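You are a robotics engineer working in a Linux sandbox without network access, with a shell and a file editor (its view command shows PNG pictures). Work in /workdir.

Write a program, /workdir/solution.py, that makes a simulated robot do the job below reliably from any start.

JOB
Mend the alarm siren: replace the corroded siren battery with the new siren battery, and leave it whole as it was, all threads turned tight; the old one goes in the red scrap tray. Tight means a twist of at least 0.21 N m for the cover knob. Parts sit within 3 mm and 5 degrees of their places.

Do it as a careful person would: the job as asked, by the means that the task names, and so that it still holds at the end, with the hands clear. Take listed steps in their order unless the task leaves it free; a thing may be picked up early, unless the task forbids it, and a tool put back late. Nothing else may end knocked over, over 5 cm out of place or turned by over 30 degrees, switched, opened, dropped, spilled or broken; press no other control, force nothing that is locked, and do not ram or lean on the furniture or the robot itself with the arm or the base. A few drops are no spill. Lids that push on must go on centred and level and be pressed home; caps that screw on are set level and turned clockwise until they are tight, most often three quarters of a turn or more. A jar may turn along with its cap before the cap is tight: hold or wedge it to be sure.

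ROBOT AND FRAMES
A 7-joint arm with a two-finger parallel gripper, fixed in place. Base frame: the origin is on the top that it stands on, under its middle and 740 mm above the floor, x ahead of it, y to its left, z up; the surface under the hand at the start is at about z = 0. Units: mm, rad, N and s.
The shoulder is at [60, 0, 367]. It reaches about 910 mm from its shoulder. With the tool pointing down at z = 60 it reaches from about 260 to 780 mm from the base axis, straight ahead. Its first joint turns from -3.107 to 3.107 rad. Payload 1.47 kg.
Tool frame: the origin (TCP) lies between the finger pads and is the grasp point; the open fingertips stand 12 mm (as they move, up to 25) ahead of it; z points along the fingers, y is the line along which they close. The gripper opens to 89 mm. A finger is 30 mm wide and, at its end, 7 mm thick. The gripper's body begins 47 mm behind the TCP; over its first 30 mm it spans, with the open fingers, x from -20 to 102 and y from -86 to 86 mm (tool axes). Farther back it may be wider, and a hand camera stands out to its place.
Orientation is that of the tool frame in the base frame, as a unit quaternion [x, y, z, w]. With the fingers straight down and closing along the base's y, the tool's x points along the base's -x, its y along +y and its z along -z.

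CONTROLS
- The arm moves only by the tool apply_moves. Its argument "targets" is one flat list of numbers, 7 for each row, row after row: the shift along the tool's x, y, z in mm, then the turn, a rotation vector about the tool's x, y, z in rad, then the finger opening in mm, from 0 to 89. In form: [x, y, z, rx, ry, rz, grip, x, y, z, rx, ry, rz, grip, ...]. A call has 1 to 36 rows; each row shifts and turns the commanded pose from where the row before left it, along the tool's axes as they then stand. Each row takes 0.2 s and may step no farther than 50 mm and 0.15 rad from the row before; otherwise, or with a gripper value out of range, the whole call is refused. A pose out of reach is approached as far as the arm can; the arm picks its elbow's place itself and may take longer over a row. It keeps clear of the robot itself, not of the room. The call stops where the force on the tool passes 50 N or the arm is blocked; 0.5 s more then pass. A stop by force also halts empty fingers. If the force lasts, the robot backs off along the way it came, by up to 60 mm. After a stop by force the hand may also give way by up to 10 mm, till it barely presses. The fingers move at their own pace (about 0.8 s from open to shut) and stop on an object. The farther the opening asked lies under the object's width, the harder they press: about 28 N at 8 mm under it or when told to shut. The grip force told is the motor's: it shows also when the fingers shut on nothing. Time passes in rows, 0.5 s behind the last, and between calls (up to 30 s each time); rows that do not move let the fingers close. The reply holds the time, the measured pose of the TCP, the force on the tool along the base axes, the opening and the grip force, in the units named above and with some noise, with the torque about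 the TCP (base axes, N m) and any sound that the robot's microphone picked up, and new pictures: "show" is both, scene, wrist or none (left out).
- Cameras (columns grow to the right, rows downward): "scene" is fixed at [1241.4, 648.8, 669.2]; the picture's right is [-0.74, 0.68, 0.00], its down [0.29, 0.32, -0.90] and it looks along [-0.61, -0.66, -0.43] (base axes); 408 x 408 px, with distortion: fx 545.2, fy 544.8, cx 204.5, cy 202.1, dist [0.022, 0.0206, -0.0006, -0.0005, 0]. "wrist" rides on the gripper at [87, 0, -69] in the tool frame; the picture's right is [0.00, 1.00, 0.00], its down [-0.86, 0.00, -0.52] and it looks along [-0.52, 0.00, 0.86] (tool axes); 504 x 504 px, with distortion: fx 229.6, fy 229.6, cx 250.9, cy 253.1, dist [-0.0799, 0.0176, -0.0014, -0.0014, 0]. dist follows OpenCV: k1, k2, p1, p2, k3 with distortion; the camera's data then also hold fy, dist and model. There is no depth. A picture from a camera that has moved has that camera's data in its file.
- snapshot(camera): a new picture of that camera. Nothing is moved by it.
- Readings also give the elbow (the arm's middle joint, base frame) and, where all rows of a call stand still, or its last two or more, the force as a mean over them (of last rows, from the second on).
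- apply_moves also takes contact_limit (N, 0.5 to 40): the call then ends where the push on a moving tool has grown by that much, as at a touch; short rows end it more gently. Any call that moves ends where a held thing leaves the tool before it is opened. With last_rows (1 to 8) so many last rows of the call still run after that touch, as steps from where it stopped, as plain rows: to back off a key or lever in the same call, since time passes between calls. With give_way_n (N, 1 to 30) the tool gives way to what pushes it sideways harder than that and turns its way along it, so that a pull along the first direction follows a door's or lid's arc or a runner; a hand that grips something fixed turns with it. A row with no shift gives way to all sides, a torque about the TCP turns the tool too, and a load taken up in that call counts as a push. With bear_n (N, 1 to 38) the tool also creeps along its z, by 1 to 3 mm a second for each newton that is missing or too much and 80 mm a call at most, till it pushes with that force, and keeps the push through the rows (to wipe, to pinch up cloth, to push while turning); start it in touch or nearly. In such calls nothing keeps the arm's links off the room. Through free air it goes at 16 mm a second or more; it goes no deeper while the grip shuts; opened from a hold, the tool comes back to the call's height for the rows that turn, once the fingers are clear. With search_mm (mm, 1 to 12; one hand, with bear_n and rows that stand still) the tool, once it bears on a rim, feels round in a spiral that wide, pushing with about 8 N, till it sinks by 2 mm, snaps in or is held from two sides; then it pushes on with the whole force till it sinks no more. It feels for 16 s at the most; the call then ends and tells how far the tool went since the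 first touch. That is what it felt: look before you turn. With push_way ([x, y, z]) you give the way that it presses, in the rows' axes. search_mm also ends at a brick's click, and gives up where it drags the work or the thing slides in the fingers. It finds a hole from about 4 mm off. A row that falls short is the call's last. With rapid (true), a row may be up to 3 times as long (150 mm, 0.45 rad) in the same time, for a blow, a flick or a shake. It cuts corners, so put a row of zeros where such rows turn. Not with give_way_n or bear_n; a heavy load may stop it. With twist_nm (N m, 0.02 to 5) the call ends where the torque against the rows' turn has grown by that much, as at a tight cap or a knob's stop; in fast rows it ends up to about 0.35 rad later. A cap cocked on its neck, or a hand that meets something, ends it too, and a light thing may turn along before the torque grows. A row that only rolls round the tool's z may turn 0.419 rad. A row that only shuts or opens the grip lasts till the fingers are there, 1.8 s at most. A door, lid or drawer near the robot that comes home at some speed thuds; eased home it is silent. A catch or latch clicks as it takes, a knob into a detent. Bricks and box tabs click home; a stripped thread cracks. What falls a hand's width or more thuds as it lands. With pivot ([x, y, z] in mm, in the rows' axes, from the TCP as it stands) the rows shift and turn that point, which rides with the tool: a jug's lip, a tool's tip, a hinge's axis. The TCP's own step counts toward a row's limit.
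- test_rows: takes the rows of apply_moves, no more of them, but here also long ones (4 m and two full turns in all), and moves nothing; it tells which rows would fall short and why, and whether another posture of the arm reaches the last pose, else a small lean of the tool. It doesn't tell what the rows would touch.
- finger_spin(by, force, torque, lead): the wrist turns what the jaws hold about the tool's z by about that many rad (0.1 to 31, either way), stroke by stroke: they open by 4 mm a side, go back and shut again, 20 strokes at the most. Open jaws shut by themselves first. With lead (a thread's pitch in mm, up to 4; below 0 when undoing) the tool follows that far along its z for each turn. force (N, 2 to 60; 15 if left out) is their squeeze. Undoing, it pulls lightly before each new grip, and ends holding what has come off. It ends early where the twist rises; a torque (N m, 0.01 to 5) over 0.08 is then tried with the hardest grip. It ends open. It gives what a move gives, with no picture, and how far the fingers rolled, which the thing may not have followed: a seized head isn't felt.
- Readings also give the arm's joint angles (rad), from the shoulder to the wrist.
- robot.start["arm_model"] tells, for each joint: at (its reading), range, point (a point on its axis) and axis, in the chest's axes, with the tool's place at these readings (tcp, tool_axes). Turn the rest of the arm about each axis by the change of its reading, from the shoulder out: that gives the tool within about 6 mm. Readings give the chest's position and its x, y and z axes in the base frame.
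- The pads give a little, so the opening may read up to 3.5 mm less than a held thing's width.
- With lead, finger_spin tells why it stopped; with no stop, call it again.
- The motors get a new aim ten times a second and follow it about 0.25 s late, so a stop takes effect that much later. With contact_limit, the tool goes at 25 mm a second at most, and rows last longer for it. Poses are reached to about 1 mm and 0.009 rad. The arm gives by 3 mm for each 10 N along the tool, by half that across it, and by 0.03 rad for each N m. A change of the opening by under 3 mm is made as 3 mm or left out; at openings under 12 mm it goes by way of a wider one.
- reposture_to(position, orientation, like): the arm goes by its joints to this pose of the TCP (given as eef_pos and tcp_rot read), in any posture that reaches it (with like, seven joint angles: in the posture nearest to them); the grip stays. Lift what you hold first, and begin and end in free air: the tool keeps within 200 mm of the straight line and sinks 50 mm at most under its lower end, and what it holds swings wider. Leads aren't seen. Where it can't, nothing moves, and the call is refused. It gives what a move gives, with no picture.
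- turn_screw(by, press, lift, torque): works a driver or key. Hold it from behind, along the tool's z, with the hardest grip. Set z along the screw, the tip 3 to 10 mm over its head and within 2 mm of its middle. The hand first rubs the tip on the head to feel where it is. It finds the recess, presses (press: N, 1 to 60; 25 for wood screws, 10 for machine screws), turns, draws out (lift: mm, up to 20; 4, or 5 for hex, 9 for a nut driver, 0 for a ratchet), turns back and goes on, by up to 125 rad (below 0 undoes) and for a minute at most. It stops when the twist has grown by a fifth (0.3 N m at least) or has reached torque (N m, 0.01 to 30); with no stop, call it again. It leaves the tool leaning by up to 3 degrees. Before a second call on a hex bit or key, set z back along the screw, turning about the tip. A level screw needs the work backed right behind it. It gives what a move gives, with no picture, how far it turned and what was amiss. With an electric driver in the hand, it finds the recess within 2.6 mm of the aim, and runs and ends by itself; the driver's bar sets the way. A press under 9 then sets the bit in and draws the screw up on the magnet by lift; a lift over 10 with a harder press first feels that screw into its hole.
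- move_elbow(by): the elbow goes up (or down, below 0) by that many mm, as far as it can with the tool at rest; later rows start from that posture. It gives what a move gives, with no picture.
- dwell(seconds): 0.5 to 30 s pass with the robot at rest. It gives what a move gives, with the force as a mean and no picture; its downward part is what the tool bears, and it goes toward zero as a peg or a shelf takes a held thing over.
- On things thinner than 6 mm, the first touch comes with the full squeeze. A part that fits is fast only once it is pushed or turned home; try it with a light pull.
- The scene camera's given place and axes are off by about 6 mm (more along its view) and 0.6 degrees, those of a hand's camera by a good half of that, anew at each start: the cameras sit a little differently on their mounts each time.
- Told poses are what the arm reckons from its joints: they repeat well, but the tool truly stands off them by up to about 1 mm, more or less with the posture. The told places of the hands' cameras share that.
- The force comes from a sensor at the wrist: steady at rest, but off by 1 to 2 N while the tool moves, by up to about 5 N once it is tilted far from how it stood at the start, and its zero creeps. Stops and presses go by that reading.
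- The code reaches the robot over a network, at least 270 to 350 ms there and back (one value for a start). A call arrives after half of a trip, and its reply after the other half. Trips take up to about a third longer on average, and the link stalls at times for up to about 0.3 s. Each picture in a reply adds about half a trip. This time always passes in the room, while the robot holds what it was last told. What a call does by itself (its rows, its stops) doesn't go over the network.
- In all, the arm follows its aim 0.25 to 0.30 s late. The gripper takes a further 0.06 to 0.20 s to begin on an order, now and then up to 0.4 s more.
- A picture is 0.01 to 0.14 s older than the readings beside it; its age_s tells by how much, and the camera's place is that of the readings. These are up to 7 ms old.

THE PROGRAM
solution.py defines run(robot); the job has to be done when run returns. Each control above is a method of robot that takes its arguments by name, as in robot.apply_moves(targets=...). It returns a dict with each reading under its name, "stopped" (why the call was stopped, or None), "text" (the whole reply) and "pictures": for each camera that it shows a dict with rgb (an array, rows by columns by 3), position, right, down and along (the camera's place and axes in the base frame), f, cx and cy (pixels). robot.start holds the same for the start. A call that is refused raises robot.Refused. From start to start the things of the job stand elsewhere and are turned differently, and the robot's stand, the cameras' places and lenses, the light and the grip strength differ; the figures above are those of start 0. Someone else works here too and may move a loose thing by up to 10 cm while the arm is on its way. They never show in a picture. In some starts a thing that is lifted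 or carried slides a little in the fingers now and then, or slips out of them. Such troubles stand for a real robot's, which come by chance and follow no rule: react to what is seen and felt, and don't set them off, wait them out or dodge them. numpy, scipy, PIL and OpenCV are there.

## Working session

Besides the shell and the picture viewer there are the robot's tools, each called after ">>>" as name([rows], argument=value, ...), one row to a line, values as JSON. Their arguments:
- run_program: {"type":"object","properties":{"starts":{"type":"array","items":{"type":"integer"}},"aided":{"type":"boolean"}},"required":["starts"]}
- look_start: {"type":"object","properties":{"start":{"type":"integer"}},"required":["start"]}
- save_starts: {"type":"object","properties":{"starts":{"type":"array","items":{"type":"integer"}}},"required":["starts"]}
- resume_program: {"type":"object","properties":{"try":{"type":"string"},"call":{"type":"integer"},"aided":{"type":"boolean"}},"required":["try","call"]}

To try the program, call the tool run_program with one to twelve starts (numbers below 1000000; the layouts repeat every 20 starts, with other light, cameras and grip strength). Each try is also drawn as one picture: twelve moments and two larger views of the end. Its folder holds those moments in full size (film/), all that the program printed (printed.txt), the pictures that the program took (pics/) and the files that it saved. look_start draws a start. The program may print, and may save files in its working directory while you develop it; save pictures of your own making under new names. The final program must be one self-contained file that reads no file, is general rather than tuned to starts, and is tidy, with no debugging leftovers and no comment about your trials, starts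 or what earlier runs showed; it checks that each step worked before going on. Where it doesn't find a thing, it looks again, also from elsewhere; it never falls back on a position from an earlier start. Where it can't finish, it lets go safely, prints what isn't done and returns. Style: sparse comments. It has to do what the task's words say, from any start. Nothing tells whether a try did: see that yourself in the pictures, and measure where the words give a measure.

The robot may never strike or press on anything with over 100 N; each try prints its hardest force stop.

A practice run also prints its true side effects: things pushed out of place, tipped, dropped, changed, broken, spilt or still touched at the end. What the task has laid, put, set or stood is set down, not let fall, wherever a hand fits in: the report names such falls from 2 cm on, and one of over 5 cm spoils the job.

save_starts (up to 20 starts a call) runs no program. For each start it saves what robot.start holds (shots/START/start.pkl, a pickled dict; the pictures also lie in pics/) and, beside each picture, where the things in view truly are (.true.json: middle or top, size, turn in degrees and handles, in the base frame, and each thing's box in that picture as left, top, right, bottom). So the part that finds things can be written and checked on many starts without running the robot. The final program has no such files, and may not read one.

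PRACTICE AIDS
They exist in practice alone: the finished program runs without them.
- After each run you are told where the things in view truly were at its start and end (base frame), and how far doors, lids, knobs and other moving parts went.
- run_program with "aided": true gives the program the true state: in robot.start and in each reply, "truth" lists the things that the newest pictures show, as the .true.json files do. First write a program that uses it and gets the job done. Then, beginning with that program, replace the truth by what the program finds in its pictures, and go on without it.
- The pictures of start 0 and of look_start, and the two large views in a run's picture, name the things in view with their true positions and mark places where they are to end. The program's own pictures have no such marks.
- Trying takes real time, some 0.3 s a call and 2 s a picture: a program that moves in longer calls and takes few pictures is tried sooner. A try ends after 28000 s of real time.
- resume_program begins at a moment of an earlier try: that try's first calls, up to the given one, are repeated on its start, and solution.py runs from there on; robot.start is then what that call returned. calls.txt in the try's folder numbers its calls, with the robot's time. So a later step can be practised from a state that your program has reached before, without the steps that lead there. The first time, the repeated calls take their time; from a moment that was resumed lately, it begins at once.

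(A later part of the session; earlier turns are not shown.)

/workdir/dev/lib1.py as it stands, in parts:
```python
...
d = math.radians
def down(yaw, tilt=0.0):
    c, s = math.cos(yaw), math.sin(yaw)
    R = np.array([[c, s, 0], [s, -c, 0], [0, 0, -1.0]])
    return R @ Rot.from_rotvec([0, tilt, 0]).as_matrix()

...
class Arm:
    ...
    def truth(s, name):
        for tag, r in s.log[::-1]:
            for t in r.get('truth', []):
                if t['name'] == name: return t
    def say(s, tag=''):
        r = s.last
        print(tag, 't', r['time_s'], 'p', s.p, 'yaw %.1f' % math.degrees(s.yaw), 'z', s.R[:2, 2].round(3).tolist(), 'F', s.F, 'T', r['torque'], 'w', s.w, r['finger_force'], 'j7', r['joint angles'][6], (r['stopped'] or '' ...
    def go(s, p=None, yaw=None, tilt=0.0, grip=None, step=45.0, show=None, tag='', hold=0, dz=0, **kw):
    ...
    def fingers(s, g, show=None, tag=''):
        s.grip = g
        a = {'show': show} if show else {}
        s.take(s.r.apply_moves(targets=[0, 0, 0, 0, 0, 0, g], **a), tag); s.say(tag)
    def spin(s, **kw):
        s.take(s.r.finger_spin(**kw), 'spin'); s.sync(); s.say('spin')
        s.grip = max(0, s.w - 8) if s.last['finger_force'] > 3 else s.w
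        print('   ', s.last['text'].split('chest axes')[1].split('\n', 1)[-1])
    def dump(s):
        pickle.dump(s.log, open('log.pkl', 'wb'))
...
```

View /workdir/pics/a.png

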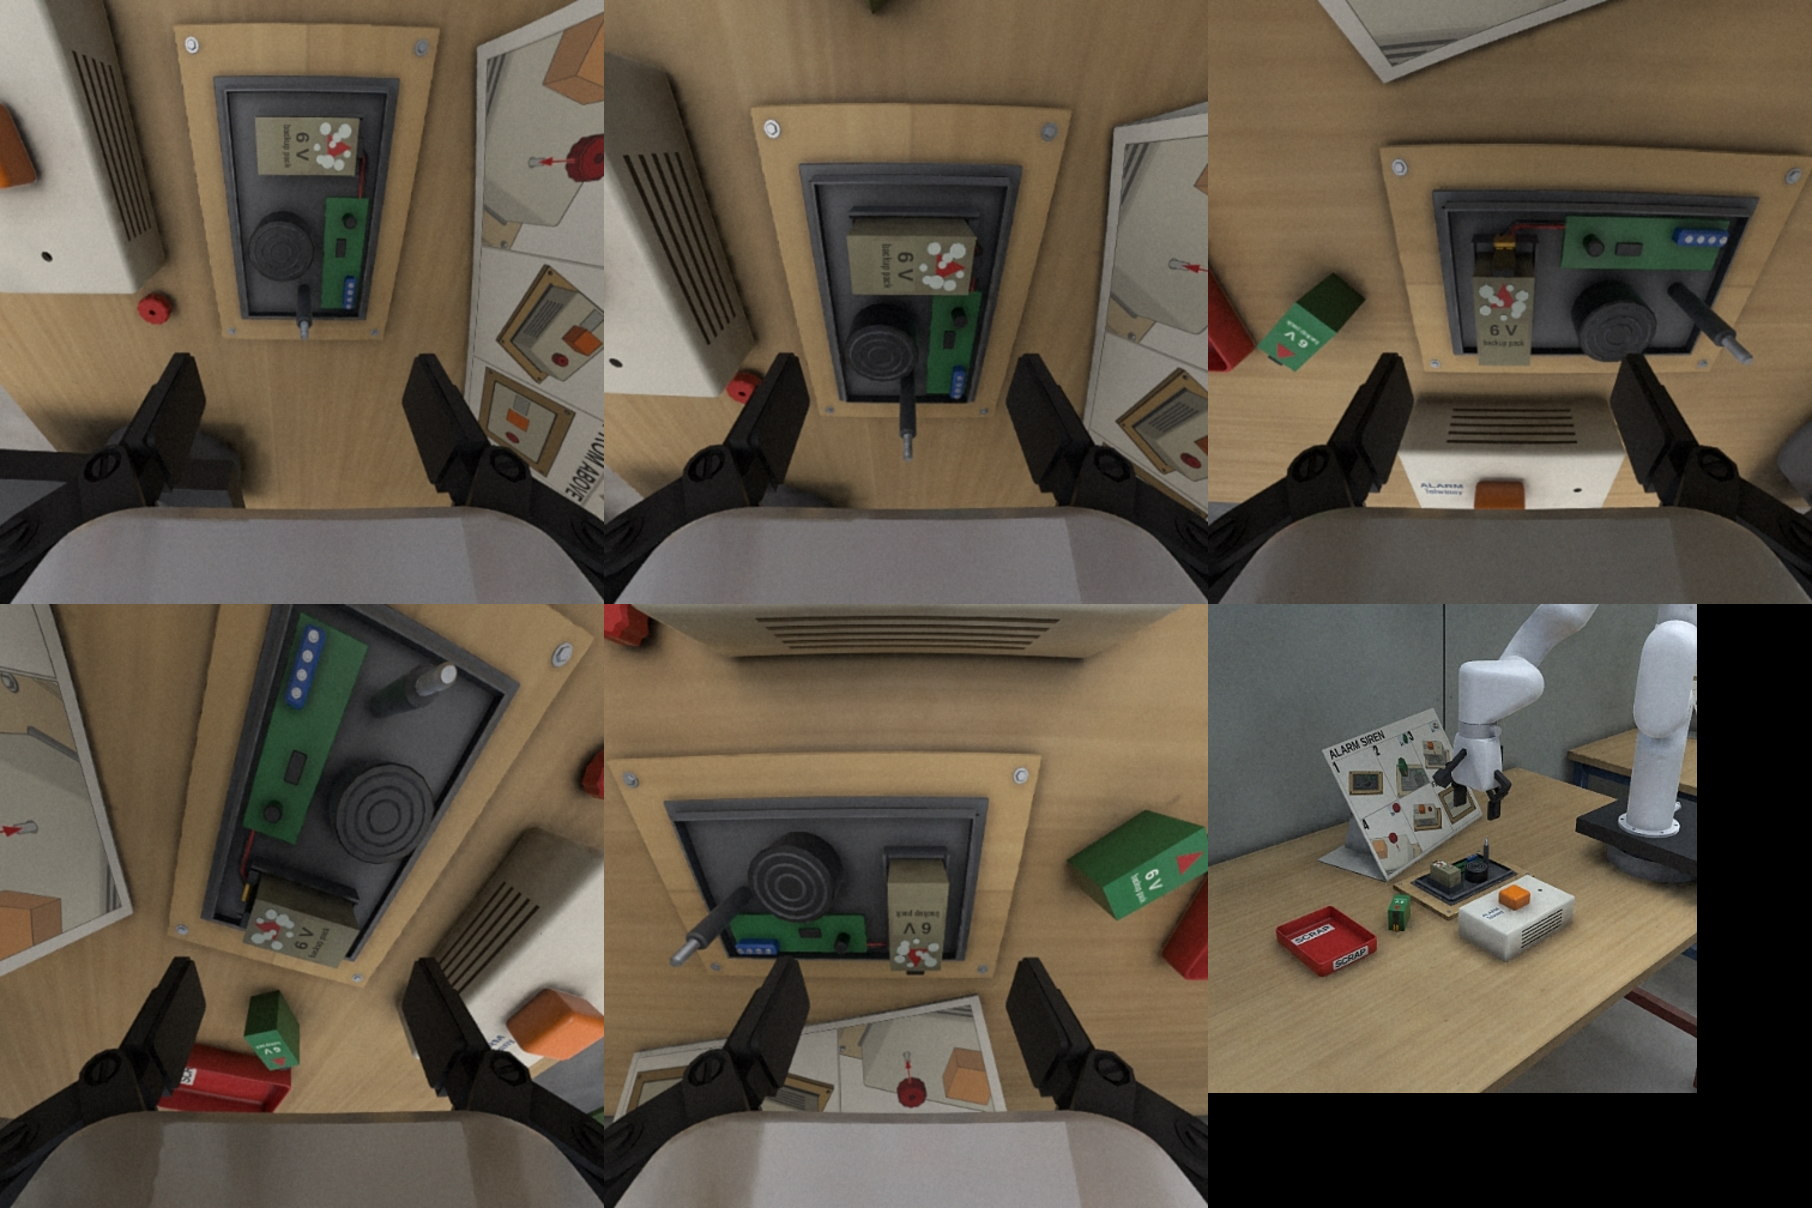

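View /workdir/pics/b.png

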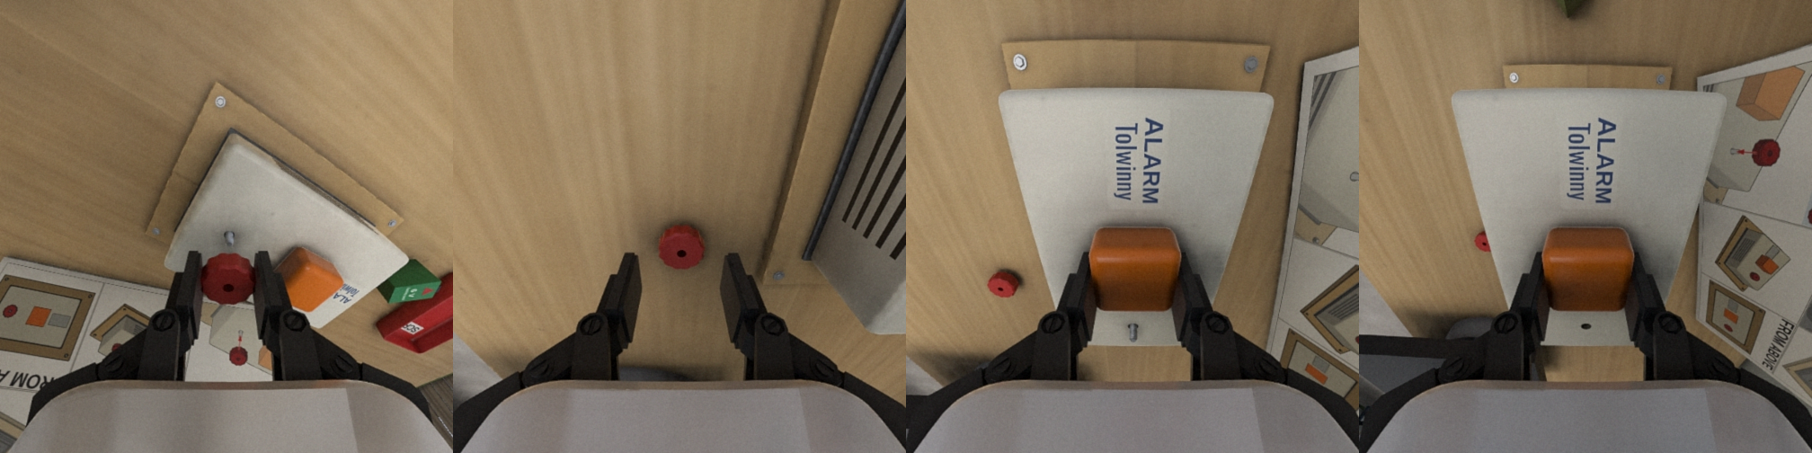

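```bash
cd /workdir; sed -i "s/{k: v for k, v in r.items() if k not in KNOWN} or ''/{k: v for k, v in r.items() if k not in KNOWN and not k.startswith('stopped')} or ''/; s/\[:90\]/[:70]/" dev/lib1.py; cat > dev/e5.py <<'E'
def run(robot):
    a = Arm(robot)
    a.go([455, -210, 110], d(-90), grip=50)
    a.go([455, -210, 58], step=10, contact_limit=5)
    a.fingers(0, show='wrist')
    for i in range(4):
        a.go(dz=2, step=2, hold=2, tag='lift')
    a.go(dz=70, step=10, show='wrist', hold=2); print(a.truth('corroded siren battery'))
    a.go([740, -210, 136], step=25)
    a.go([740, -210, 60], step=25, show='wrist')
    a.go([740, -210, 35], step=3, contact_limit=4, tag='setold')
    a.fingers(50)
    a.go(dz=100, show='wrist'); print(a.truth('corroded siren battery'))
    a.go([455, -210, 130], d(-90), grip=89)
    a.go([455, -210, 70], d(-90), show='wrist')
    a.go([455, -170, 70], d(-90), show='wrist')
    a.go([455, -210, 130], d(-90))
    a.go([455, -210, 130], d(0))
    a.go([455, -210, 70], d(0), show='wrist')
    a.go([455, -210, 130], d(0))
    b = np.array([597, -183, 0]) - 2 * np.array([math.cos(d(39)), math.sin(d(39)), 0])
    a.go(b + [0, 0, 130], d(39), grip=55)
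    a.go(b + [0, 0, 42], step=10, contact_limit=5)
    a.fingers(0, show='wrist')
    a.go(dz=90, step=15, show='wrist', hold=2); print(a.truth('new siren battery'))
    a.go([455, -210, 132], d(-90), step=25)
    a.go([455, -210, 80], step=25, show='wrist'); print(a.truth('new siren battery'))
    a.go([455, -210, 50], step=2, contact_limit=4, tag='ins', show='wrist'); print(a.truth('new siren battery'))
    for lim in (8, 15, 25):
        a.go(dz=-12, step=1, contact_limit=lim, tag='ins', show='wrist'); print(a.truth('new siren battery'))
    a.fingers(50)
    a.go(dz=70, show='wrist'); print(a.truth('new siren battery'))
    a.dump()
E
cat dev/lib1.py dev/e5.py > solution.py
```

```text
(no output)
```

>>> resume_program(try="006_start0", call=31, aided=true)

```text
start 0: the program ran to its end; ended at 323 s after 32 calls; force stops 0; side effects: none; picture: runs/007_start0/film.png
truly, at the start (base frame, mm): new siren battery middle [597.0, -183.0, 22.0], turned -51.0 degrees; siren cover middle [400.0, -210.0, 59.0], turned 180.0 degrees; cover knob middle [338.0, -210.0, 85.0], turned 180.0 degrees; scrap top [740.0, -210.0, 4.0], turned 180.0 degrees; leaflet middle [343.0, -475.0, 133.0], turned -164.0 degrees
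truly, at the end (base frame, mm): new siren battery middle [456.0, -213.0, 38.0], turned 180.0 degrees; siren cover middle [449.0, -20.0, 43.0], turned -180.0 degrees; cover knob middle [311.0, -60.0, 9.0], turned 180.0 degrees; corroded siren battery middle [740.0, -212.0, 26.0], turned -180.0 degrees; scrap top [740.0, -210.0, 4.0], turned 180.0 degrees; leaflet middle [343.0, -475.0, 133.0], turned -164.0 degrees; red scrap tray middle [740.0, -210.0, 15.0], turned 180.0 degrees
.5] T [-0.05, -0.01, 0.03] w 30.0 27.8 j7 -0.642  
 t 302.1 p [ 596.  -184.4  132.1] yaw 39.3 z [-0.003, 0.003] F [ 0.1  0.3 -1.3] T [-0.05, 0.01, 0.01] w 30.0 27.6 j7 -0.71  
{'name': 'new siren battery', 'centre': [597.0, -183.0, 112.0], 'size': [30.0, 62.0, 44.0], 'yaw': -51.0, 'tilt': 0, 'foot_top_z': [90.0, 134.0]}
 t 306.5 p [ 456.  -210.4  132.1] yaw -89.8 z [-0.007, -0.004] F [-0.2  0.  -1.4] T [-0.02, -0.01, 0.01] w 30.0 27.7 j7 1.155  
 t 308.2 p [ 455.6 -210.4   80.1] yaw -89.8 z [-0.006, -0.006] F [-0.4 -0.1 -1.3] T [0.01, -0.07, 0.01] w 30.0 28.2 j7 1.211  
{'name': 'new siren battery', 'centre': [456.0, -212.0, 60.0], 'size': [30.0, 62.0, 44.0], 'yaw': -180.0, 'tilt': 1, 'foot_top_z': [38.0, 82.0]}
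ins t 311.8 p [ 455.6 -210.7   58. ] yaw -89.8 z [-0.006, -0.003] F [-0.8  0.1  0.4] T [0.04, -0.07, -0.01] w 30.0 28.1 j7 1.222 stopped in row 13: the force on the tool changed by as much as was ask 
{'name': 'new siren battery', 'centre': [455.0, -212.0, 38.0], 'size': [30.0, 62.0, 44.0], 'yaw': -180.0, 'tilt': 0, 'foot_top_z': [16.0, 60.0]}
ins t 313.8 p [ 455.5 -210.7   57.9] yaw -89.8 z [-0.004, -0.001] F [-0.4  0.3  0.7] T [0.01, -0.05, 0.02] w 30.0 28.2 j7 1.215 stopped in row 5: the force on the tool changed by as much as was aske 
{'name': 'new siren battery', 'centre': [455.0, -212.0, 38.0], 'size': [30.0, 62.0, 44.0], 'yaw': -180.0, 'tilt': 0, 'foot_top_z': [16.0, 60.0]}
ins t 316.4 p [ 455.5 -210.8   57.8] yaw -90.0 z [-0.003, -0.006] F [-1.   0.6  0.8] T [-0.01, -0.08, 0.02] w 30.0 27.8 j7 1.222 stopped in row 8: the force on the tool changed by as much as was aske 
{'name': 'new siren battery', 'centre': [456.0, -212.0, 38.0], 'size': [30.0, 62.0, 44.0], 'yaw': -180.0, 'tilt': 0, 'foot_top_z': [16.0, 60.0]}
ins t 319.6 p [ 455.5 -211.4   57.6] yaw -90.0 z [-0.003, -0.006] F [-1.1  0.7  1.2] T [-0.06, -0.04, 0.0] w 30.0 28.7 j7 1.218 stopped in row 11: the force on the tool changed by as much as was ask 
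{'name': 'new siren battery', 'centre': [456.0, -213.0, 38.0], 'size': [30.0, 62.0, 44.0], 'yaw': -180.0, 'tilt': 0, 'foot_top_z': [16.0, 60.0]}
 t 321.3 p [ 455.5 -209.9   57.8] yaw -90.0 z [-0.003, -0.006] F [-0.1  0.2  0.4] T [-0.03, -0.02, 0.01] w 50.4 0.1 j7 1.22  
 t 322.7 p [ 456.  -210.1  128. ] yaw -89.9 z [-0.004, -0.001] F [-0.3 -0.1  0.1] T [0.01, -0.04, 0.01] w 50.4 0.1 j7 1.159  
{'name': 'new siren battery', 'centre': [456.0, -213.0, 38.0], 'size': [30.0, 62.0, 44.0], 'yaw': 180.0, 'tilt': 0, 'foot_top_z': [16.0, 60.0]}
```

```bash
cd /workdir; R=$(ls -d runs/* | tail -1); cat $R/printed.txt | cut -c1-300; ls $R/pics/*.png | xargs -n1 basename | xargs; tail -3 $R/calls.txt
```

```text
 t 253.3 p [ 455.3 -210.6  110.4] yaw -89.8 z [-0.004, 0.001] F [-0.1 -0.1  0.1] T [0.02, -0.01, 0.02] w 49.7 0.0 j7 1.204  
 t 256.2 p [ 455.3 -210.3   58.2] yaw -89.8 z [-0.004, 0.001] F [-0.2 -0.2  0. ] T [0.04, -0.03, 0.02] w 49.7 0.0 j7 1.25  
 t 258.0 p [ 455.1 -210.3   58.4] yaw -89.8 z [-0.004, 0.001] F [-0.6 -0.1  0.3] T [0.03, -0.03, 0.01] w 30.0 28.1 j7 1.25  
lift t 259.6 p [ 455.1 -210.1   59.7] yaw -89.8 z [-0.004, 0.001] F [-0.5 -0.2 -0.8] T [0.04, -0.08, 0.02] w 30.0 27.4 j7 1.248  
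lift t 261.1 p [ 454.9 -210.2   61.5] yaw -89.8 z [-0.004, 0.001] F [-0.3 -0.1 -1.4] T [0.02, -0.05, 0.01] w 30.0 27.6 j7 1.246  
lift t 262.6 p [ 454.9 -210.2   63.8] yaw -89.8 z [-0.004, 0.001] F [ 0.2 -0.2 -1. ] T [0.02, 0.04, 0.01] w 30.0 28.0 j7 1.244  
lift t 264.1 p [ 454.9 -210.1   65.5] yaw -89.8 z [-0.004, 0.001] F [-0.2 -0.2 -1.5] T [0.03, -0.02, 0.01] w 30.0 27.9 j7 1.243  
 t 266.7 p [ 455.1 -210.8  135.9] yaw -89.8 z [-0.004, 0.001] F [-0.3  0.  -1.3] T [-0.01, -0.04, 0.01] w 30.0 28.0 j7 1.168  
{'name': 'corroded siren battery', 'centre': [455.0, -213.0, 116.0], 'size': [30.0, 62.0, 44.0], 'yaw': -180.0, 'tilt': 0, 'foot_top_z': [94.0, 138.0]}
 t 270.3 p [ 740.  -210.2  134.6] yaw -89.8 z [-0.001, -0.004] F [ 0.1 -0.2 -1.3] T [0.02, 0.02, 0.01] w 30.0 27.8 j7 1.342  
 t 272.0 p [ 740.6 -210.1   59.4] yaw -89.8 z [0.001, -0.004] F [-0.2  0.  -1. ] T [-0.01, -0.05, 0.01] w 30.0 27.6 j7 1.339  
setold t 274.4 p [ 740.4 -209.8   46.7] yaw -89.8 z [0.0, -0.003] F [-0.1  0.1  0.9] T [0.07, 0.02, 0.01] w 30.0 28.1 j7 1.333 stopped in row 7: the force on the tool changed by as much as was aske 
 t 275.9 p [ 740.5 -209.8   46.7] yaw -89.8 z [0.0, -0.003] F [-0.2  0.1  0.6] T [-0.01, -0.03, 0.01] w 50.4 0.0 j7 1.333  
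 t 278.2 p [ 740.7 -209.5  145.4] yaw -89.8 z [0.0, -0.003] F [-0.3  0.2  0.5] T [-0.03, -0.04, 0.02] w 50.4 0.0 j7 1.332  
{'name': 'corroded siren battery', 'centre': [740.0, -212.0, 26.0], 'size': [30.0, 62.0, 44.0], 'yaw': -180.0, 'tilt': 0, 'foot_top_z': [4.0, 48.0]}
 t 280.8 p [ 455.8 -210.4  129.7] yaw -89.8 z [0.001, -0.001] F [-0.2 -0.1  0.4] T [0.0, -0.04, 0.01] w 88.8 0.1 j7 1.168  
 t 282.2 p [ 455.7 -210.3   69.5] yaw -89.8 z [-0.003, -0.0] F [-0.6  0.   0.4] T [0.0, -0.1, 0.02] w 88.8 0.1 j7 1.234  
 t 283.4 p [ 455.6 -170.4   69.6] yaw -89.8 z [0.0, -0.003] F [0.2 0.7 0.5] T [-0.08, 0.02, 0.01] w 88.8 0.1 j7 1.319  
 t 284.9 p [ 455.7 -210.4  129.1] yaw -89.8 z [0.0, -0.0] F [-0.4  0.3 -0.2] T [-0.04, -0.06, 0.01] w 88.8 0.0 j7 1.166  
 t 288.2 p [ 456.  -210.5  129.1] yaw 0.1 z [-0.006, -0.004] F [ 0.2 -0.1  0.3] T [0.01, 0.02, 0.01] w 88.8 0.1 j7 -0.274  
 t 290.3 p [ 455.6 -211.    70.6] yaw -0.1 z [-0.006, -0.004] F [-0.3  0.   0.4] T [-0.01, -0.05, 0.01] w 88.8 0.0 j7 -0.173  
 t 291.7 p [ 456.1 -209.6  130.1] yaw -0.0 z [-0.004, -0.006] F [-0.1  0.1  0.1] T [-0.01, -0.02, 0.01] w 88.8 0.0 j7 -0.26  
 t 293.6 p [ 596.8 -184.4  129.8] yaw 39.2 z [-0.005, 0.002] F [-0.3 -0.2  0.4] T [0.02, -0.06, 0.01] w 54.7 0.1 j7 -0.707  
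 t 297.9 p [ 596.1 -184.3   41.8] yaw 38.9 z [-0.003, 0.003] F [-0.2  0.3  0.7] T [-0.04, -0.03, 0.03] w 54.7 0.0 j7 -0.637  
 t 299.4 p [ 596.  -184.3   42. ] yaw 39.3 z [-0.003, 0.003] F [0.2 0.1 0.5] T [-0.05, -0.01, 0.03] w 30.0 27.8 j7 -0.642  
 t 302.1 p [ 596.  -184.4  132.1] yaw 39.3 z [-0.003, 0.003] F [ 0.1  0.3 -1.3] T [-0.05, 0.01, 0.01] w 30.0 27.6 j7 -0.71  
{'name': 'new siren battery', 'centre': [597.0, -183.0, 112.0], 'size': [30.0, 62.0, 44.0], 'yaw': -51.0, 'tilt': 0, 'foot_top_z': [90.0, 134.0]}
 t 306.5 p [ 456.  -210.4  132.1] yaw -89.8 z [-0.007, -0.004] F [-0.2  0.  -1.4] T [-0.02, -0.01, 0.01] w 30.0 27.7 j7 1.155  
 t 308.2 p [ 455.6 -210.4   80.1] yaw -89.8 z [-0.006, -0.006] F [-0.4 -0.1 -1.3] T [0.01, -0.07, 0.01] w 30.0 28.2 j7 1.211  
{'name': 'new siren battery', 'centre': [456.0, -212.0, 60.0], 'size': [30.0, 62.0, 44.0], 'yaw': -180.0, 'tilt': 1, 'foot_top_z': [38.0, 82.0]}
ins t 311.8 p [ 455.6 -210.7   58. ] yaw -89.8 z [-0.006, -0.003] F [-0.8  0.1  0.4] T [0.04, -0.07, -0.01] w 30.0 28.1 j7 1.222 stopped in row 13: the force on the tool changed by as much as was ask 
{'name': 'new siren battery', 'centre': [455.0, -212.0, 38.0], 'size': [30.0, 62.0, 44.0], 'yaw': -180.0, 'tilt': 0, 'foot_top_z': [16.0, 60.0]}
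ins t 313.8 p [ 455.5 -210.7   57.9] yaw -89.8 z [-0.004, -0.001] F [-0.4  0.3  0.7] T [0.01, -0.05, 0.02] w 30.0 28.2 j7 1.215 stopped in row 5: the force on the tool changed by as much as was aske 
{'name': 'new siren battery', 'centre': [455.0, -212.0, 38.0], 'size': [30.0, 62.0, 44.0], 'yaw': -180.0, 'tilt': 0, 'foot_top_z': [16.0, 60.0]}
ins t 316.4 p [ 455.5 -210.8   57.8] yaw -90.0 z [-0.003, -0.006] F [-1.   0.6  0.8] T [-0.01, -0.08, 0.02] w 30.0 27.8 j7 1.222 stopped in row 8: the force on the tool changed by as much as was aske 
{'name': 'new siren battery', 'centre': [456.0, -212.0, 38.0], 'size': [30.0, 62.0, 44.0], 'yaw': -180.0, 'tilt': 0, 'foot_top_z': [16.0, 60.0]}
ins t 319.6 p [ 455.5 -211.4   57.6] yaw -90.0 z [-0.003, -0.006] F [-1.1  0.7  1.2] T [-0.06, -0.04, 0.0] w 30.0 28.7 j7 1.218 stopped in row 11: the force on the tool changed by as much as was ask 
{'name': 'new siren battery', 'centre': [456.0, -213.0, 38.0], 'size': [30.0, 62.0, 44.0], 'yaw': -180.0, 'tilt': 0, 'foot_top_z': [16.0, 60.0]}
 t 321.3 p [ 455.5 -209.9   57.8] yaw -90.0 z [-0.003, -0.006] F [-0.1  0.2  0.4] T [-0.03, -0.02, 0.01] w 50.4 0.1 j7 1.22  
 t 322.7 p [ 456.  -210.1  128. ] yaw -89.9 z [-0.004, -0.001] F [-0.3 -0.1  0.1] T [0.01, -0.04, 0.01] w 50.4 0.1 j7 1.159  
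{'name': 'new siren battery', 'centre': [456.0, -213.0, 38.0], 'size': [30.0, 62.0, 44.0], 'yaw': 180.0, 'tilt': 0, 'foot_top_z': [16.0, 60.0]}
042_wrist.png 045_wrist.png 051_wrist.png 053_wrist.png 057_wrist.png 059_wrist.png 060_wrist.png 063_wrist.png 068_wrist.png 069_wrist.png 072_wrist.png 073_wrist.png 074_wrist.png 075_wrist.png 076_wrist.png 078_wrist.png
61 319.6 s apply_moves
62 321.3 s apply_moves
63 322.7 s apply_moves
```

```bash
cd /workdir; P=runs/007_start0/pics; python3 - <<'E'
from PIL import Image
P='runs/007_start0/pics/'
ims=[Image.open(P+f'{n:03d}_wrist.png') for n in (59,60,63,69,72,78)]
M=Image.new('RGB',(1800,1200))
for k,i in enumerate(ims):
    b=(150,130,350,330) if k in (0,2) else (150,150,350,350) if k==1 else (130,140,370,380)
    M.paste(i.crop(b).resize((600,600),Image.BICUBIC),(600*(k%3),600*(k//3)))
M.save('pics/a.png')
E
```

```text
(no output)
```

View /workdir/pics/a.png

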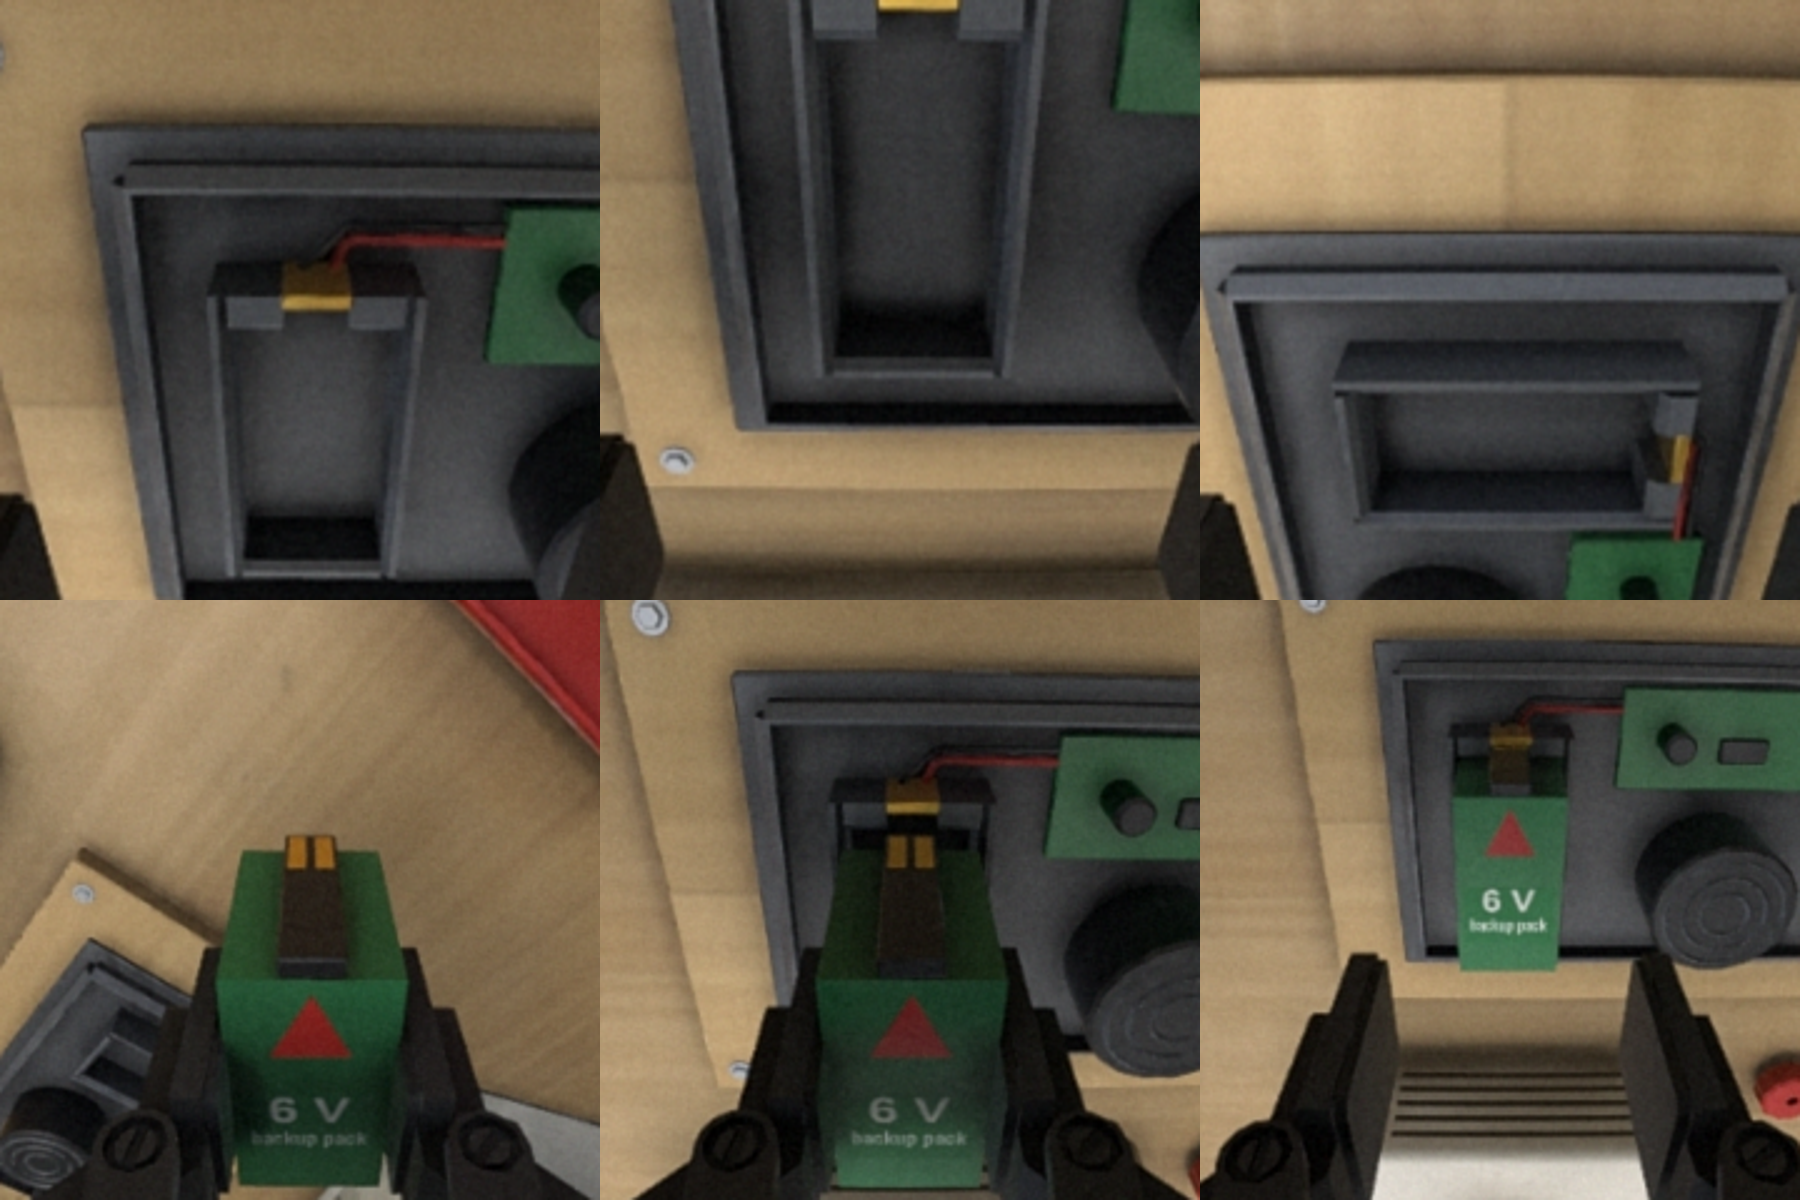

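```bash
cd /workdir; cat > dev/e6.py <<'E'
def run(robot):
    a = Arm(robot)
    a.go([455, -210, 170], d(0), grip=75)
    a.go([449, -20, 170], d(0))
    a.go([449, -20, 110], d(0))
    a.go([449, -20, 86], step=10, contact_limit=5)
    a.fingers(0)
    a.go([449, -20, 190], step=20)
    a.go([400, -210, 190], step=25, show='wrist'); print(a.truth('siren cover'))
    a.go([400, -210, 130], step=10, show='wrist', contact_limit=4); print(a.truth('siren cover'))
    a.go([400, -210, 95], step=2, contact_limit=4, tag='setcover', show='wrist'); print(a.truth('siren cover'))
    a.fingers(75)
    a.go([400, -210, 170], grip=50)
    a.go([338, -210, 130], show='wrist')
    a.go([338, -210, 170])
    a.go([311, -60, 170])
    a.go([311, -60, 50])
    a.go([311, -60, 27], step=10, contact_limit=5)
    a.fingers(0)
    a.go([311, -60, 170])
    a.go([338, -210, 170], show='wrist')
    a.go([338, -210, 125], show='wrist'); print(a.truth('cover knob'))
    a.go([338, -210, 100], step=1, contact_limit=3, show='wrist', tag='onstud'); print(a.truth('cover knob'))
    a.spin(by=6.3, force=20, lead=1.0)
    a.go(hold=1, show='wrist'); print(a.truth('cover knob'))
    for i in range(4):
        a.spin(by=31, force=20, lead=1.0, torque=0.3)
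        if a.last['stopped']: break
    a.go(dz=40, show='wrist'); print(a.truth('cover knob'))
    a.dump()
E
cat dev/lib1.py dev/e6.py > solution.py
```

```text
(no output)
```

>>> resume_program(try="007_start0", call=63, aided=true)

```text
start 0: the program ran to its end; ended at 544 s after 27 calls; force stops 0; side effects: none; picture: runs/008_start0/film.png
truly, at the start (base frame, mm): new siren battery middle [597.0, -183.0, 22.0], turned -51.0 degrees; siren cover middle [400.0, -210.0, 59.0], turned 180.0 degrees; cover knob middle [338.0, -210.0, 85.0], turned 180.0 degrees; scrap top [740.0, -210.0, 4.0], turned 180.0 degrees; leaflet middle [343.0, -475.0, 133.0], turned -164.0 degrees
truly, at the end (base frame, mm): siren cover middle [401.0, -211.0, 59.0], turned -180.0 degrees; cover knob middle [338.0, -210.0, 85.0], turned -9.0 degrees; corroded siren battery middle [740.0, -212.0, 26.0], turned -180.0 degrees; scrap top [740.0, -210.0, 4.0], turned 180.0 degrees; leaflet middle [343.0, -475.0, 133.0], turned -164.0 degrees; red scrap tray middle [740.0, -210.0, 15.0], turned 180.0 degrees
 0.0 z [0.002, -0.004] F [-0.3 -0.2  0.5] T [0.03, -0.04, 0.01] w 50.4 0.0 j7 0.667  
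 t 359.6 p [310.7 -60.4  26.6] yaw 0.0 z [0.002, -0.004] F [-0.2 -0.3  0.8] T [0.03, -0.02, 0.01] w 31.9 28.2 j7 0.667  
 t 361.7 p [310.8 -60.2 169.5] yaw 0.1 z [0.0, -0.004] F [ 0.  -0.3  0.2] T [0.04, 0.0, 0.01] w 31.9 27.8 j7 -0.611  
 t 364.2 p [ 338.2 -210.1  169.9] yaw 0.0 z [0.0, 0.0] F [-0.1 -0.2  0.2] T [0.03, -0.02, 0.01] w 31.9 27.9 j7 -0.73  
 t 366.2 p [ 337.7 -209.9  124.6] yaw 0.0 z [0.0, 0.0] F [-0.2 -0.2  0.4] T [0.03, -0.03, 0.02] w 31.9 28.3 j7 -0.586  
{'name': 'cover knob', 'centre': [338.0, -210.0, 107.0], 'size': [32.0, 32.0, 18.0], 'yaw': 180.0, 'tilt': 0, 'foot_top_z': [98.0, 116.0]}
onstud t 370.2 p [ 338.  -210.4  112.9] yaw 0.0 z [0.0, -0.002] F [-0.2 -0.5  0.1] T [0.06, -0.04, 0.01] w 31.9 27.9 j7 -0.531 stopped in row 14: the force on the tool changed by as much as was ask 
{'name': 'cover knob', 'centre': [338.0, -210.0, 95.0], 'size': [32.0, 32.0, 18.0], 'yaw': 180.0, 'tilt': 0, 'foot_top_z': [86.0, 104.0]}
spin t 390.1 p [ 337.8 -210.1  112.1] yaw 178.9 z [-0.002, 0.004] F [ 0.  -0.1  0.7] T [-0.01, -0.01, 0.01] w 48.0 0.0 j7 2.494  {'fingers rolled': 6.301, 'strokes': 3}
    fingers rolled: 6.301
strokes: 3
 t 391.3 p [ 337.8 -210.1  112.1] yaw 178.9 z [-0.002, 0.004] F [0.1 0.  0.6] T [-0.01, 0.01, 0.01] w 48.0 0.0 j7 2.494  
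{'name': 'cover knob', 'centre': [338.0, -210.0, 90.0], 'size': [32.0, 32.0, 18.0], 'yaw': 179.0, 'tilt': 0, 'foot_top_z': [82.0, 99.0]}
spin t 453.6 p [ 338.2 -210.2  109.9] yaw 168.5 z [0.001, 0.006] F [-0.1  0.3  0.3] T [-0.06, -0.03, 0.02] w 48.0 0.1 j7 2.564  {'fingers rolled': 15.882, 'strokes': 6}
    fingers rolled: 15.882
strokes: 6
spin t 517.3 p [ 338.2 -210.3  106.7] yaw 158.0 z [0.005, 0.005] F [-0.7  0.1  0.3] T [-0.03, -0.1, 0.02] w 48.0 0.0 j7 2.663  {'fingers rolled': 15.882, 'strokes': 6}
    fingers rolled: 15.882
strokes: 6
spin t 542.8 p [ 338.4 -210.2  106.2] yaw -151.0 z [-0.004, -0.001] F [-0.3  0.1  0.4] T [-0.04, -0.05, 0.02] w 47.5 0.2 j7 1.731 the twist at the wrist rose to the torque asked for {'fingers rolled': 3.037, 'strokes': 3}
    fingers rolled: 3.037
strokes: 3
stopped: the twist at the wrist rose to the torque asked for
 t 544.0 p [ 337.6 -209.8  145.8] yaw -151.0 z [-0.004, -0.001] F [-0.6 -0.4  0.5] T [0.06, -0.08, 0.01] w 47.5 0.1 j7 2.04  
{'name': 'cover knob', 'centre': [338.0, -210.0, 85.0], 'size': [32.0, 32.0, 18.0], 'yaw': -9.0, 'tilt': 0, 'foot_top_z': [76.0, 94.0]}
```

```bash
cd /workdir; R=$(ls -d runs/* | tail -1); cat $R/printed.txt | cut -c1-300 | head -28; ls $R/pics/*.png | xargs -n1 basename | xargs; tail -12 $R/calls.txt
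```

```text
 t 326.3 p [ 454.4 -210.8  169.5] yaw 0.1 z [0.002, 0.0] F [0.1 0.2 0.5] T [-0.04, 0.03, 0.01] w 75.1 0.0 j7 -0.405  
 t 328.2 p [447.9 -20.3 169.8] yaw -0.1 z [0.002, -0.002] F [-0.1 -0.4  0.6] T [0.06, -0.03, 0.01] w 75.1 0.1 j7 -0.033  
 t 329.4 p [448.3 -20.2 109.5] yaw -0.0 z [0.002, 0.002] F [-0.1 -0.1  0.8] T [0.01, -0.01, 0.01] w 75.1 0.0 j7 0.183  
 t 331.3 p [448.6 -19.9  85.9] yaw -0.0 z [0.002, 0.002] F [0.  0.1 0.4] T [-0.02, 0.0, 0.02] w 75.1 0.1 j7 0.265  
 t 333.5 p [448.5 -20.4  85.2] yaw 0.0 z [0.002, 0.0] F [-0.8  0.6  1.8] T [0.08, 0.03, 0.04] w 43.9 27.8 j7 0.265  
 t 335.7 p [448.2 -19.9 189.2] yaw -0.0 z [0.002, 0.002] F [ 0.2 -0.1 -2. ] T [0.0, 0.03, 0.0] w 43.9 28.3 j7 -0.084  
 t 338.4 p [ 399.4 -210.7  189.7] yaw 0.0 z [0.002, 0.0] F [-0.4 -0.2 -1.5] T [0.03, -0.05, 0.01] w 43.9 28.2 j7 -0.559  
{'name': 'siren cover', 'centre': [400.0, -211.0, 147.0], 'size': [190.0, 120.0, 86.0], 'yaw': -180.0, 'tilt': 0, 'foot_top_z': [104.0, 190.0]}
 t 341.9 p [ 399.9 -210.5  129.1] yaw -0.0 z [0.002, 0.002] F [-0.3 -0.5 -1.7] T [0.06, -0.05, 0.02] w 43.9 27.9 j7 -0.445  
{'name': 'siren cover', 'centre': [400.0, -210.0, 87.0], 'size': [190.0, 120.0, 86.0], 'yaw': -180.0, 'tilt': 0, 'foot_top_z': [44.0, 130.0]}
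setcover t 346.3 p [ 399.7 -210.6  101.5] yaw -0.0 z [0.002, 0.002] F [-0.1 -0.4 -1.6] T [0.06, -0.01, 0.01] w 43.9 27.5 j7 -0.384 stopped in row 17: the force on the tool changed by as much as was ask 
{'name': 'siren cover', 'centre': [401.0, -210.0, 59.0], 'size': [190.0, 120.0, 86.0], 'yaw': -180.0, 'tilt': 0, 'foot_top_z': [16.0, 102.0]}
 t 347.9 p [ 399.8 -210.7  101.6] yaw -0.0 z [0.002, 0.002] F [-0.1 -0.1  0.3] T [0.02, -0.01, 0.0] w 75.6 0.1 j7 -0.384  
 t 349.3 p [ 399.8 -210.6  169.7] yaw -0.0 z [0.002, 0.002] F [-0.5 -0.3  0.4] T [0.03, -0.08, 0.01] w 50.4 0.2 j7 -0.527  
 t 350.6 p [ 337.6 -210.4  130.1] yaw -0.0 z [0.004, 0.002] F [-0.1 -0.2  0.6] T [0.02, -0.03, 0.02] w 50.4 0.1 j7 -0.634  
 t 352.0 p [ 338.  -210.7  169.7] yaw -0.0 z [0.002, 0.002] F [-0.2 -0.2  0.8] T [0.02, -0.03, 0.01] w 50.4 0.0 j7 -0.705  
 t 353.9 p [310.6 -60.9 169.7] yaw 0.0 z [0.002, 0.0] F [-0.5 -0.2  0.5] T [0.03, -0.09, 0.01] w 50.4 0.0 j7 -0.525  
 t 355.8 p [310.6 -60.4  49.6] yaw 0.0 z [0.0, -0.002] F [-0.1  0.2  0.1] T [-0.03, -0.04, 0.01] w 50.4 0.0 j7 0.464  
 t 357.6 p [310.8 -60.7  26.4] yaw 0.0 z [0.002, -0.004] F [-0.3 -0.2  0.5] T [0.03, -0.04, 0.01] w 50.4 0.0 j7 0.667  
 t 359.6 p [310.7 -60.4  26.6] yaw 0.0 z [0.002, -0.004] F [-0.2 -0.3  0.8] T [0.03, -0.02, 0.01] w 31.9 28.2 j7 0.667  
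 t 361.7 p [310.8 -60.2 169.5] yaw 0.1 z [0.0, -0.004] F [ 0.  -0.3  0.2] T [0.04, 0.0, 0.01] w 31.9 27.8 j7 -0.611  
 t 364.2 p [ 338.2 -210.1  169.9] yaw 0.0 z [0.0, 0.0] F [-0.1 -0.2  0.2] T [0.03, -0.02, 0.01] w 31.9 27.9 j7 -0.73  
 t 366.2 p [ 337.7 -209.9  124.6] yaw 0.0 z [0.0, 0.0] F [-0.2 -0.2  0.4] T [0.03, -0.03, 0.02] w 31.9 28.3 j7 -0.586  
{'name': 'cover knob', 'centre': [338.0, -210.0, 107.0], 'size': [32.0, 32.0, 18.0], 'yaw': 180.0, 'tilt': 0, 'foot_top_z': [98.0, 116.0]}
onstud t 370.2 p [ 338.  -210.4  112.9] yaw 0.0 z [0.0, -0.002] F [-0.2 -0.5  0.1] T [0.06, -0.04, 0.01] w 31.9 27.9 j7 -0.531 stopped in row 14: the force on the tool changed by as much as was ask 
{'name': 'cover knob', 'centre': [338.0, -210.0, 95.0], 'size': [32.0, 32.0, 18.0], 'yaw': 180.0, 'tilt': 0, 'foot_top_z': [86.0, 104.0]}
spin t 390.1 p [ 337.8 -210.1  112.1] yaw 178.9 z [-0.002, 0.004] F [ 0.  -0.1  0.7] T [-0.01, -0.01, 0.01] w 48.0 0.0 j7 2.494  {'fingers rolled': 6.301, 'strokes': 3}
    fingers rolled: 6.301
080_wrist.png 088_wrist.png 089_wrist.png 090_wrist.png 094_wrist.png 101_wrist.png 102_wrist.png 104_wrist.png 107_wrist.png 113_wrist.png
79 357.6 s apply_moves
80 359.6 s apply_moves
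81 361.7 s apply_moves
82 364.2 s apply_moves
83 366.2 s apply_moves
84 370.2 s apply_moves
85 390.1 s finger_spin
86 391.3 s apply_moves
87 453.6 s finger_spin
88 517.3 s finger_spin
89 542.8 s finger_spin
90 544.0 s apply_moves
```

```bash
cd /workdir; P=runs/008_start0/pics; python3 - <<'E'
from PIL import Image
P='runs/008_start0/pics/'
ims=[Image.open(P+f'{n:03d}_wrist.png') for n in (88,89,94,101,102,104,107,113)]
M=Image.new('RGB',(1800,900))
for k,i in enumerate(ims):
    b=(175,270,325,420) if k in (0,1) else (175,210,325,360)
    M.paste(i.crop(b).resize((450,450),Image.BICUBIC),(450*(k%4),450*(k//4)))
M.save('pics/a.png')
E
```

```text
(no output)
```

View /workdir/pics/a.png

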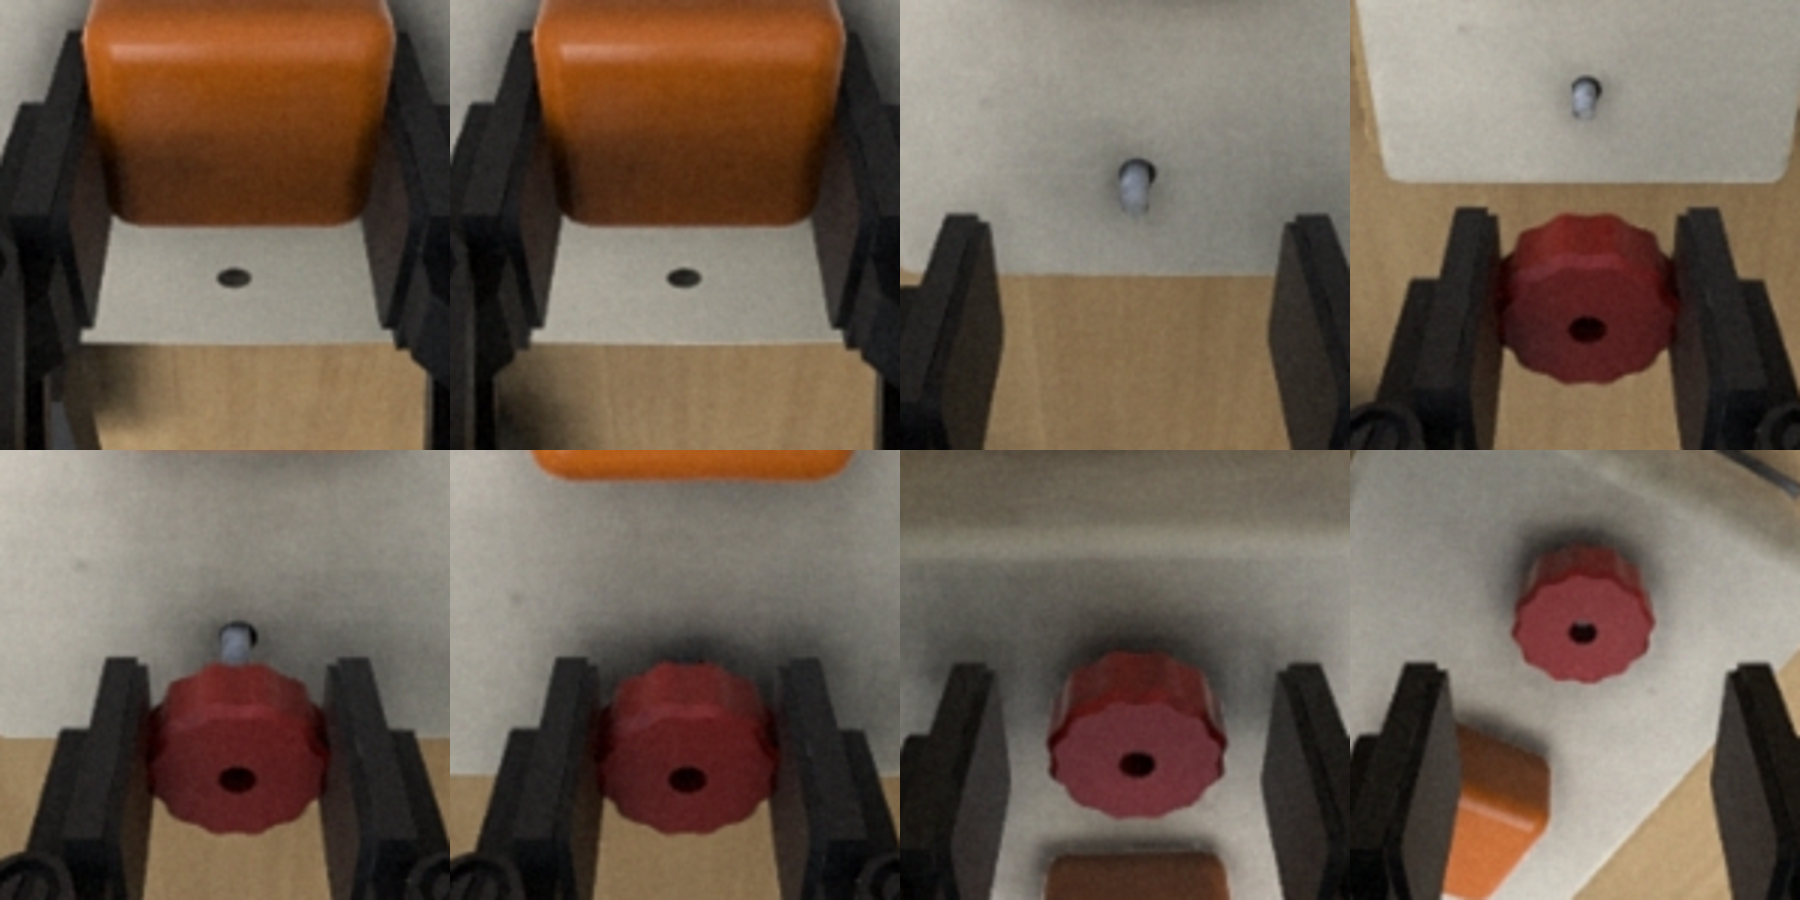

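```bash
cd /workdir; grep -n "" runs/008_start0/calls.txt | sed -n '55,72p' | xargs; cat > dev/e7.py <<'E'
def run(robot):
    a = Arm(robot)
    a.say = lambda tag='': None
    a.cR = down(d(-90))
    for dx, dy, dw in ((0,0,0),(1.5,0,0),(3,0,0),(-3,0,0),(0,1.5,0),(0,3,0),(0,-1.5,0),(0,-3,0),(0,0,3),(0,0,6)):
        a.go([455+dx, -210+dy, 82], d(-90+dw))
        t = a.truth('new siren battery'); p0 = a.p.copy()
        a.go([455+dx, -210+dy, 50], step=2, contact_limit=5)
        print((dx,dy,dw), 'from', t['centre'], 'stop', a.p, a.F, end=' ')
        if a.p[2] > 60:
            a.go(hold=4, bear_n=8, search_mm=4)
            print('search', a.p, a.F, a.last['text'].split('chest axes')[1].split('\n', 1)[-1][:200], end=' ')
        t = a.truth('new siren battery'); print(t['centre'], t['yaw'], t['tilt'])
        a.go(dz=82-a.cp[2], step=6)
    a.dump()
E
cat dev/lib1.py dev/e7.py > solution.py
```

```text
55:55 302.1 s apply_moves 56:56 306.5 s apply_moves 57:57 308.2 s apply_moves 58:58 311.8 s apply_moves 59:59 313.8 s apply_moves 60:60 316.4 s apply_moves 61:61 319.6 s apply_moves 62:62 321.3 s apply_moves 63:63 322.7 s apply_moves 64:64 326.3 s apply_moves 65:65 328.2 s apply_moves 66:66 329.4 s apply_moves 67:67 331.3 s apply_moves 68:68 333.5 s apply_moves 69:69 335.7 s apply_moves 70:70 338.4 s apply_moves 71:71 341.9 s apply_moves 72:72 346.3 s apply_moves
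```

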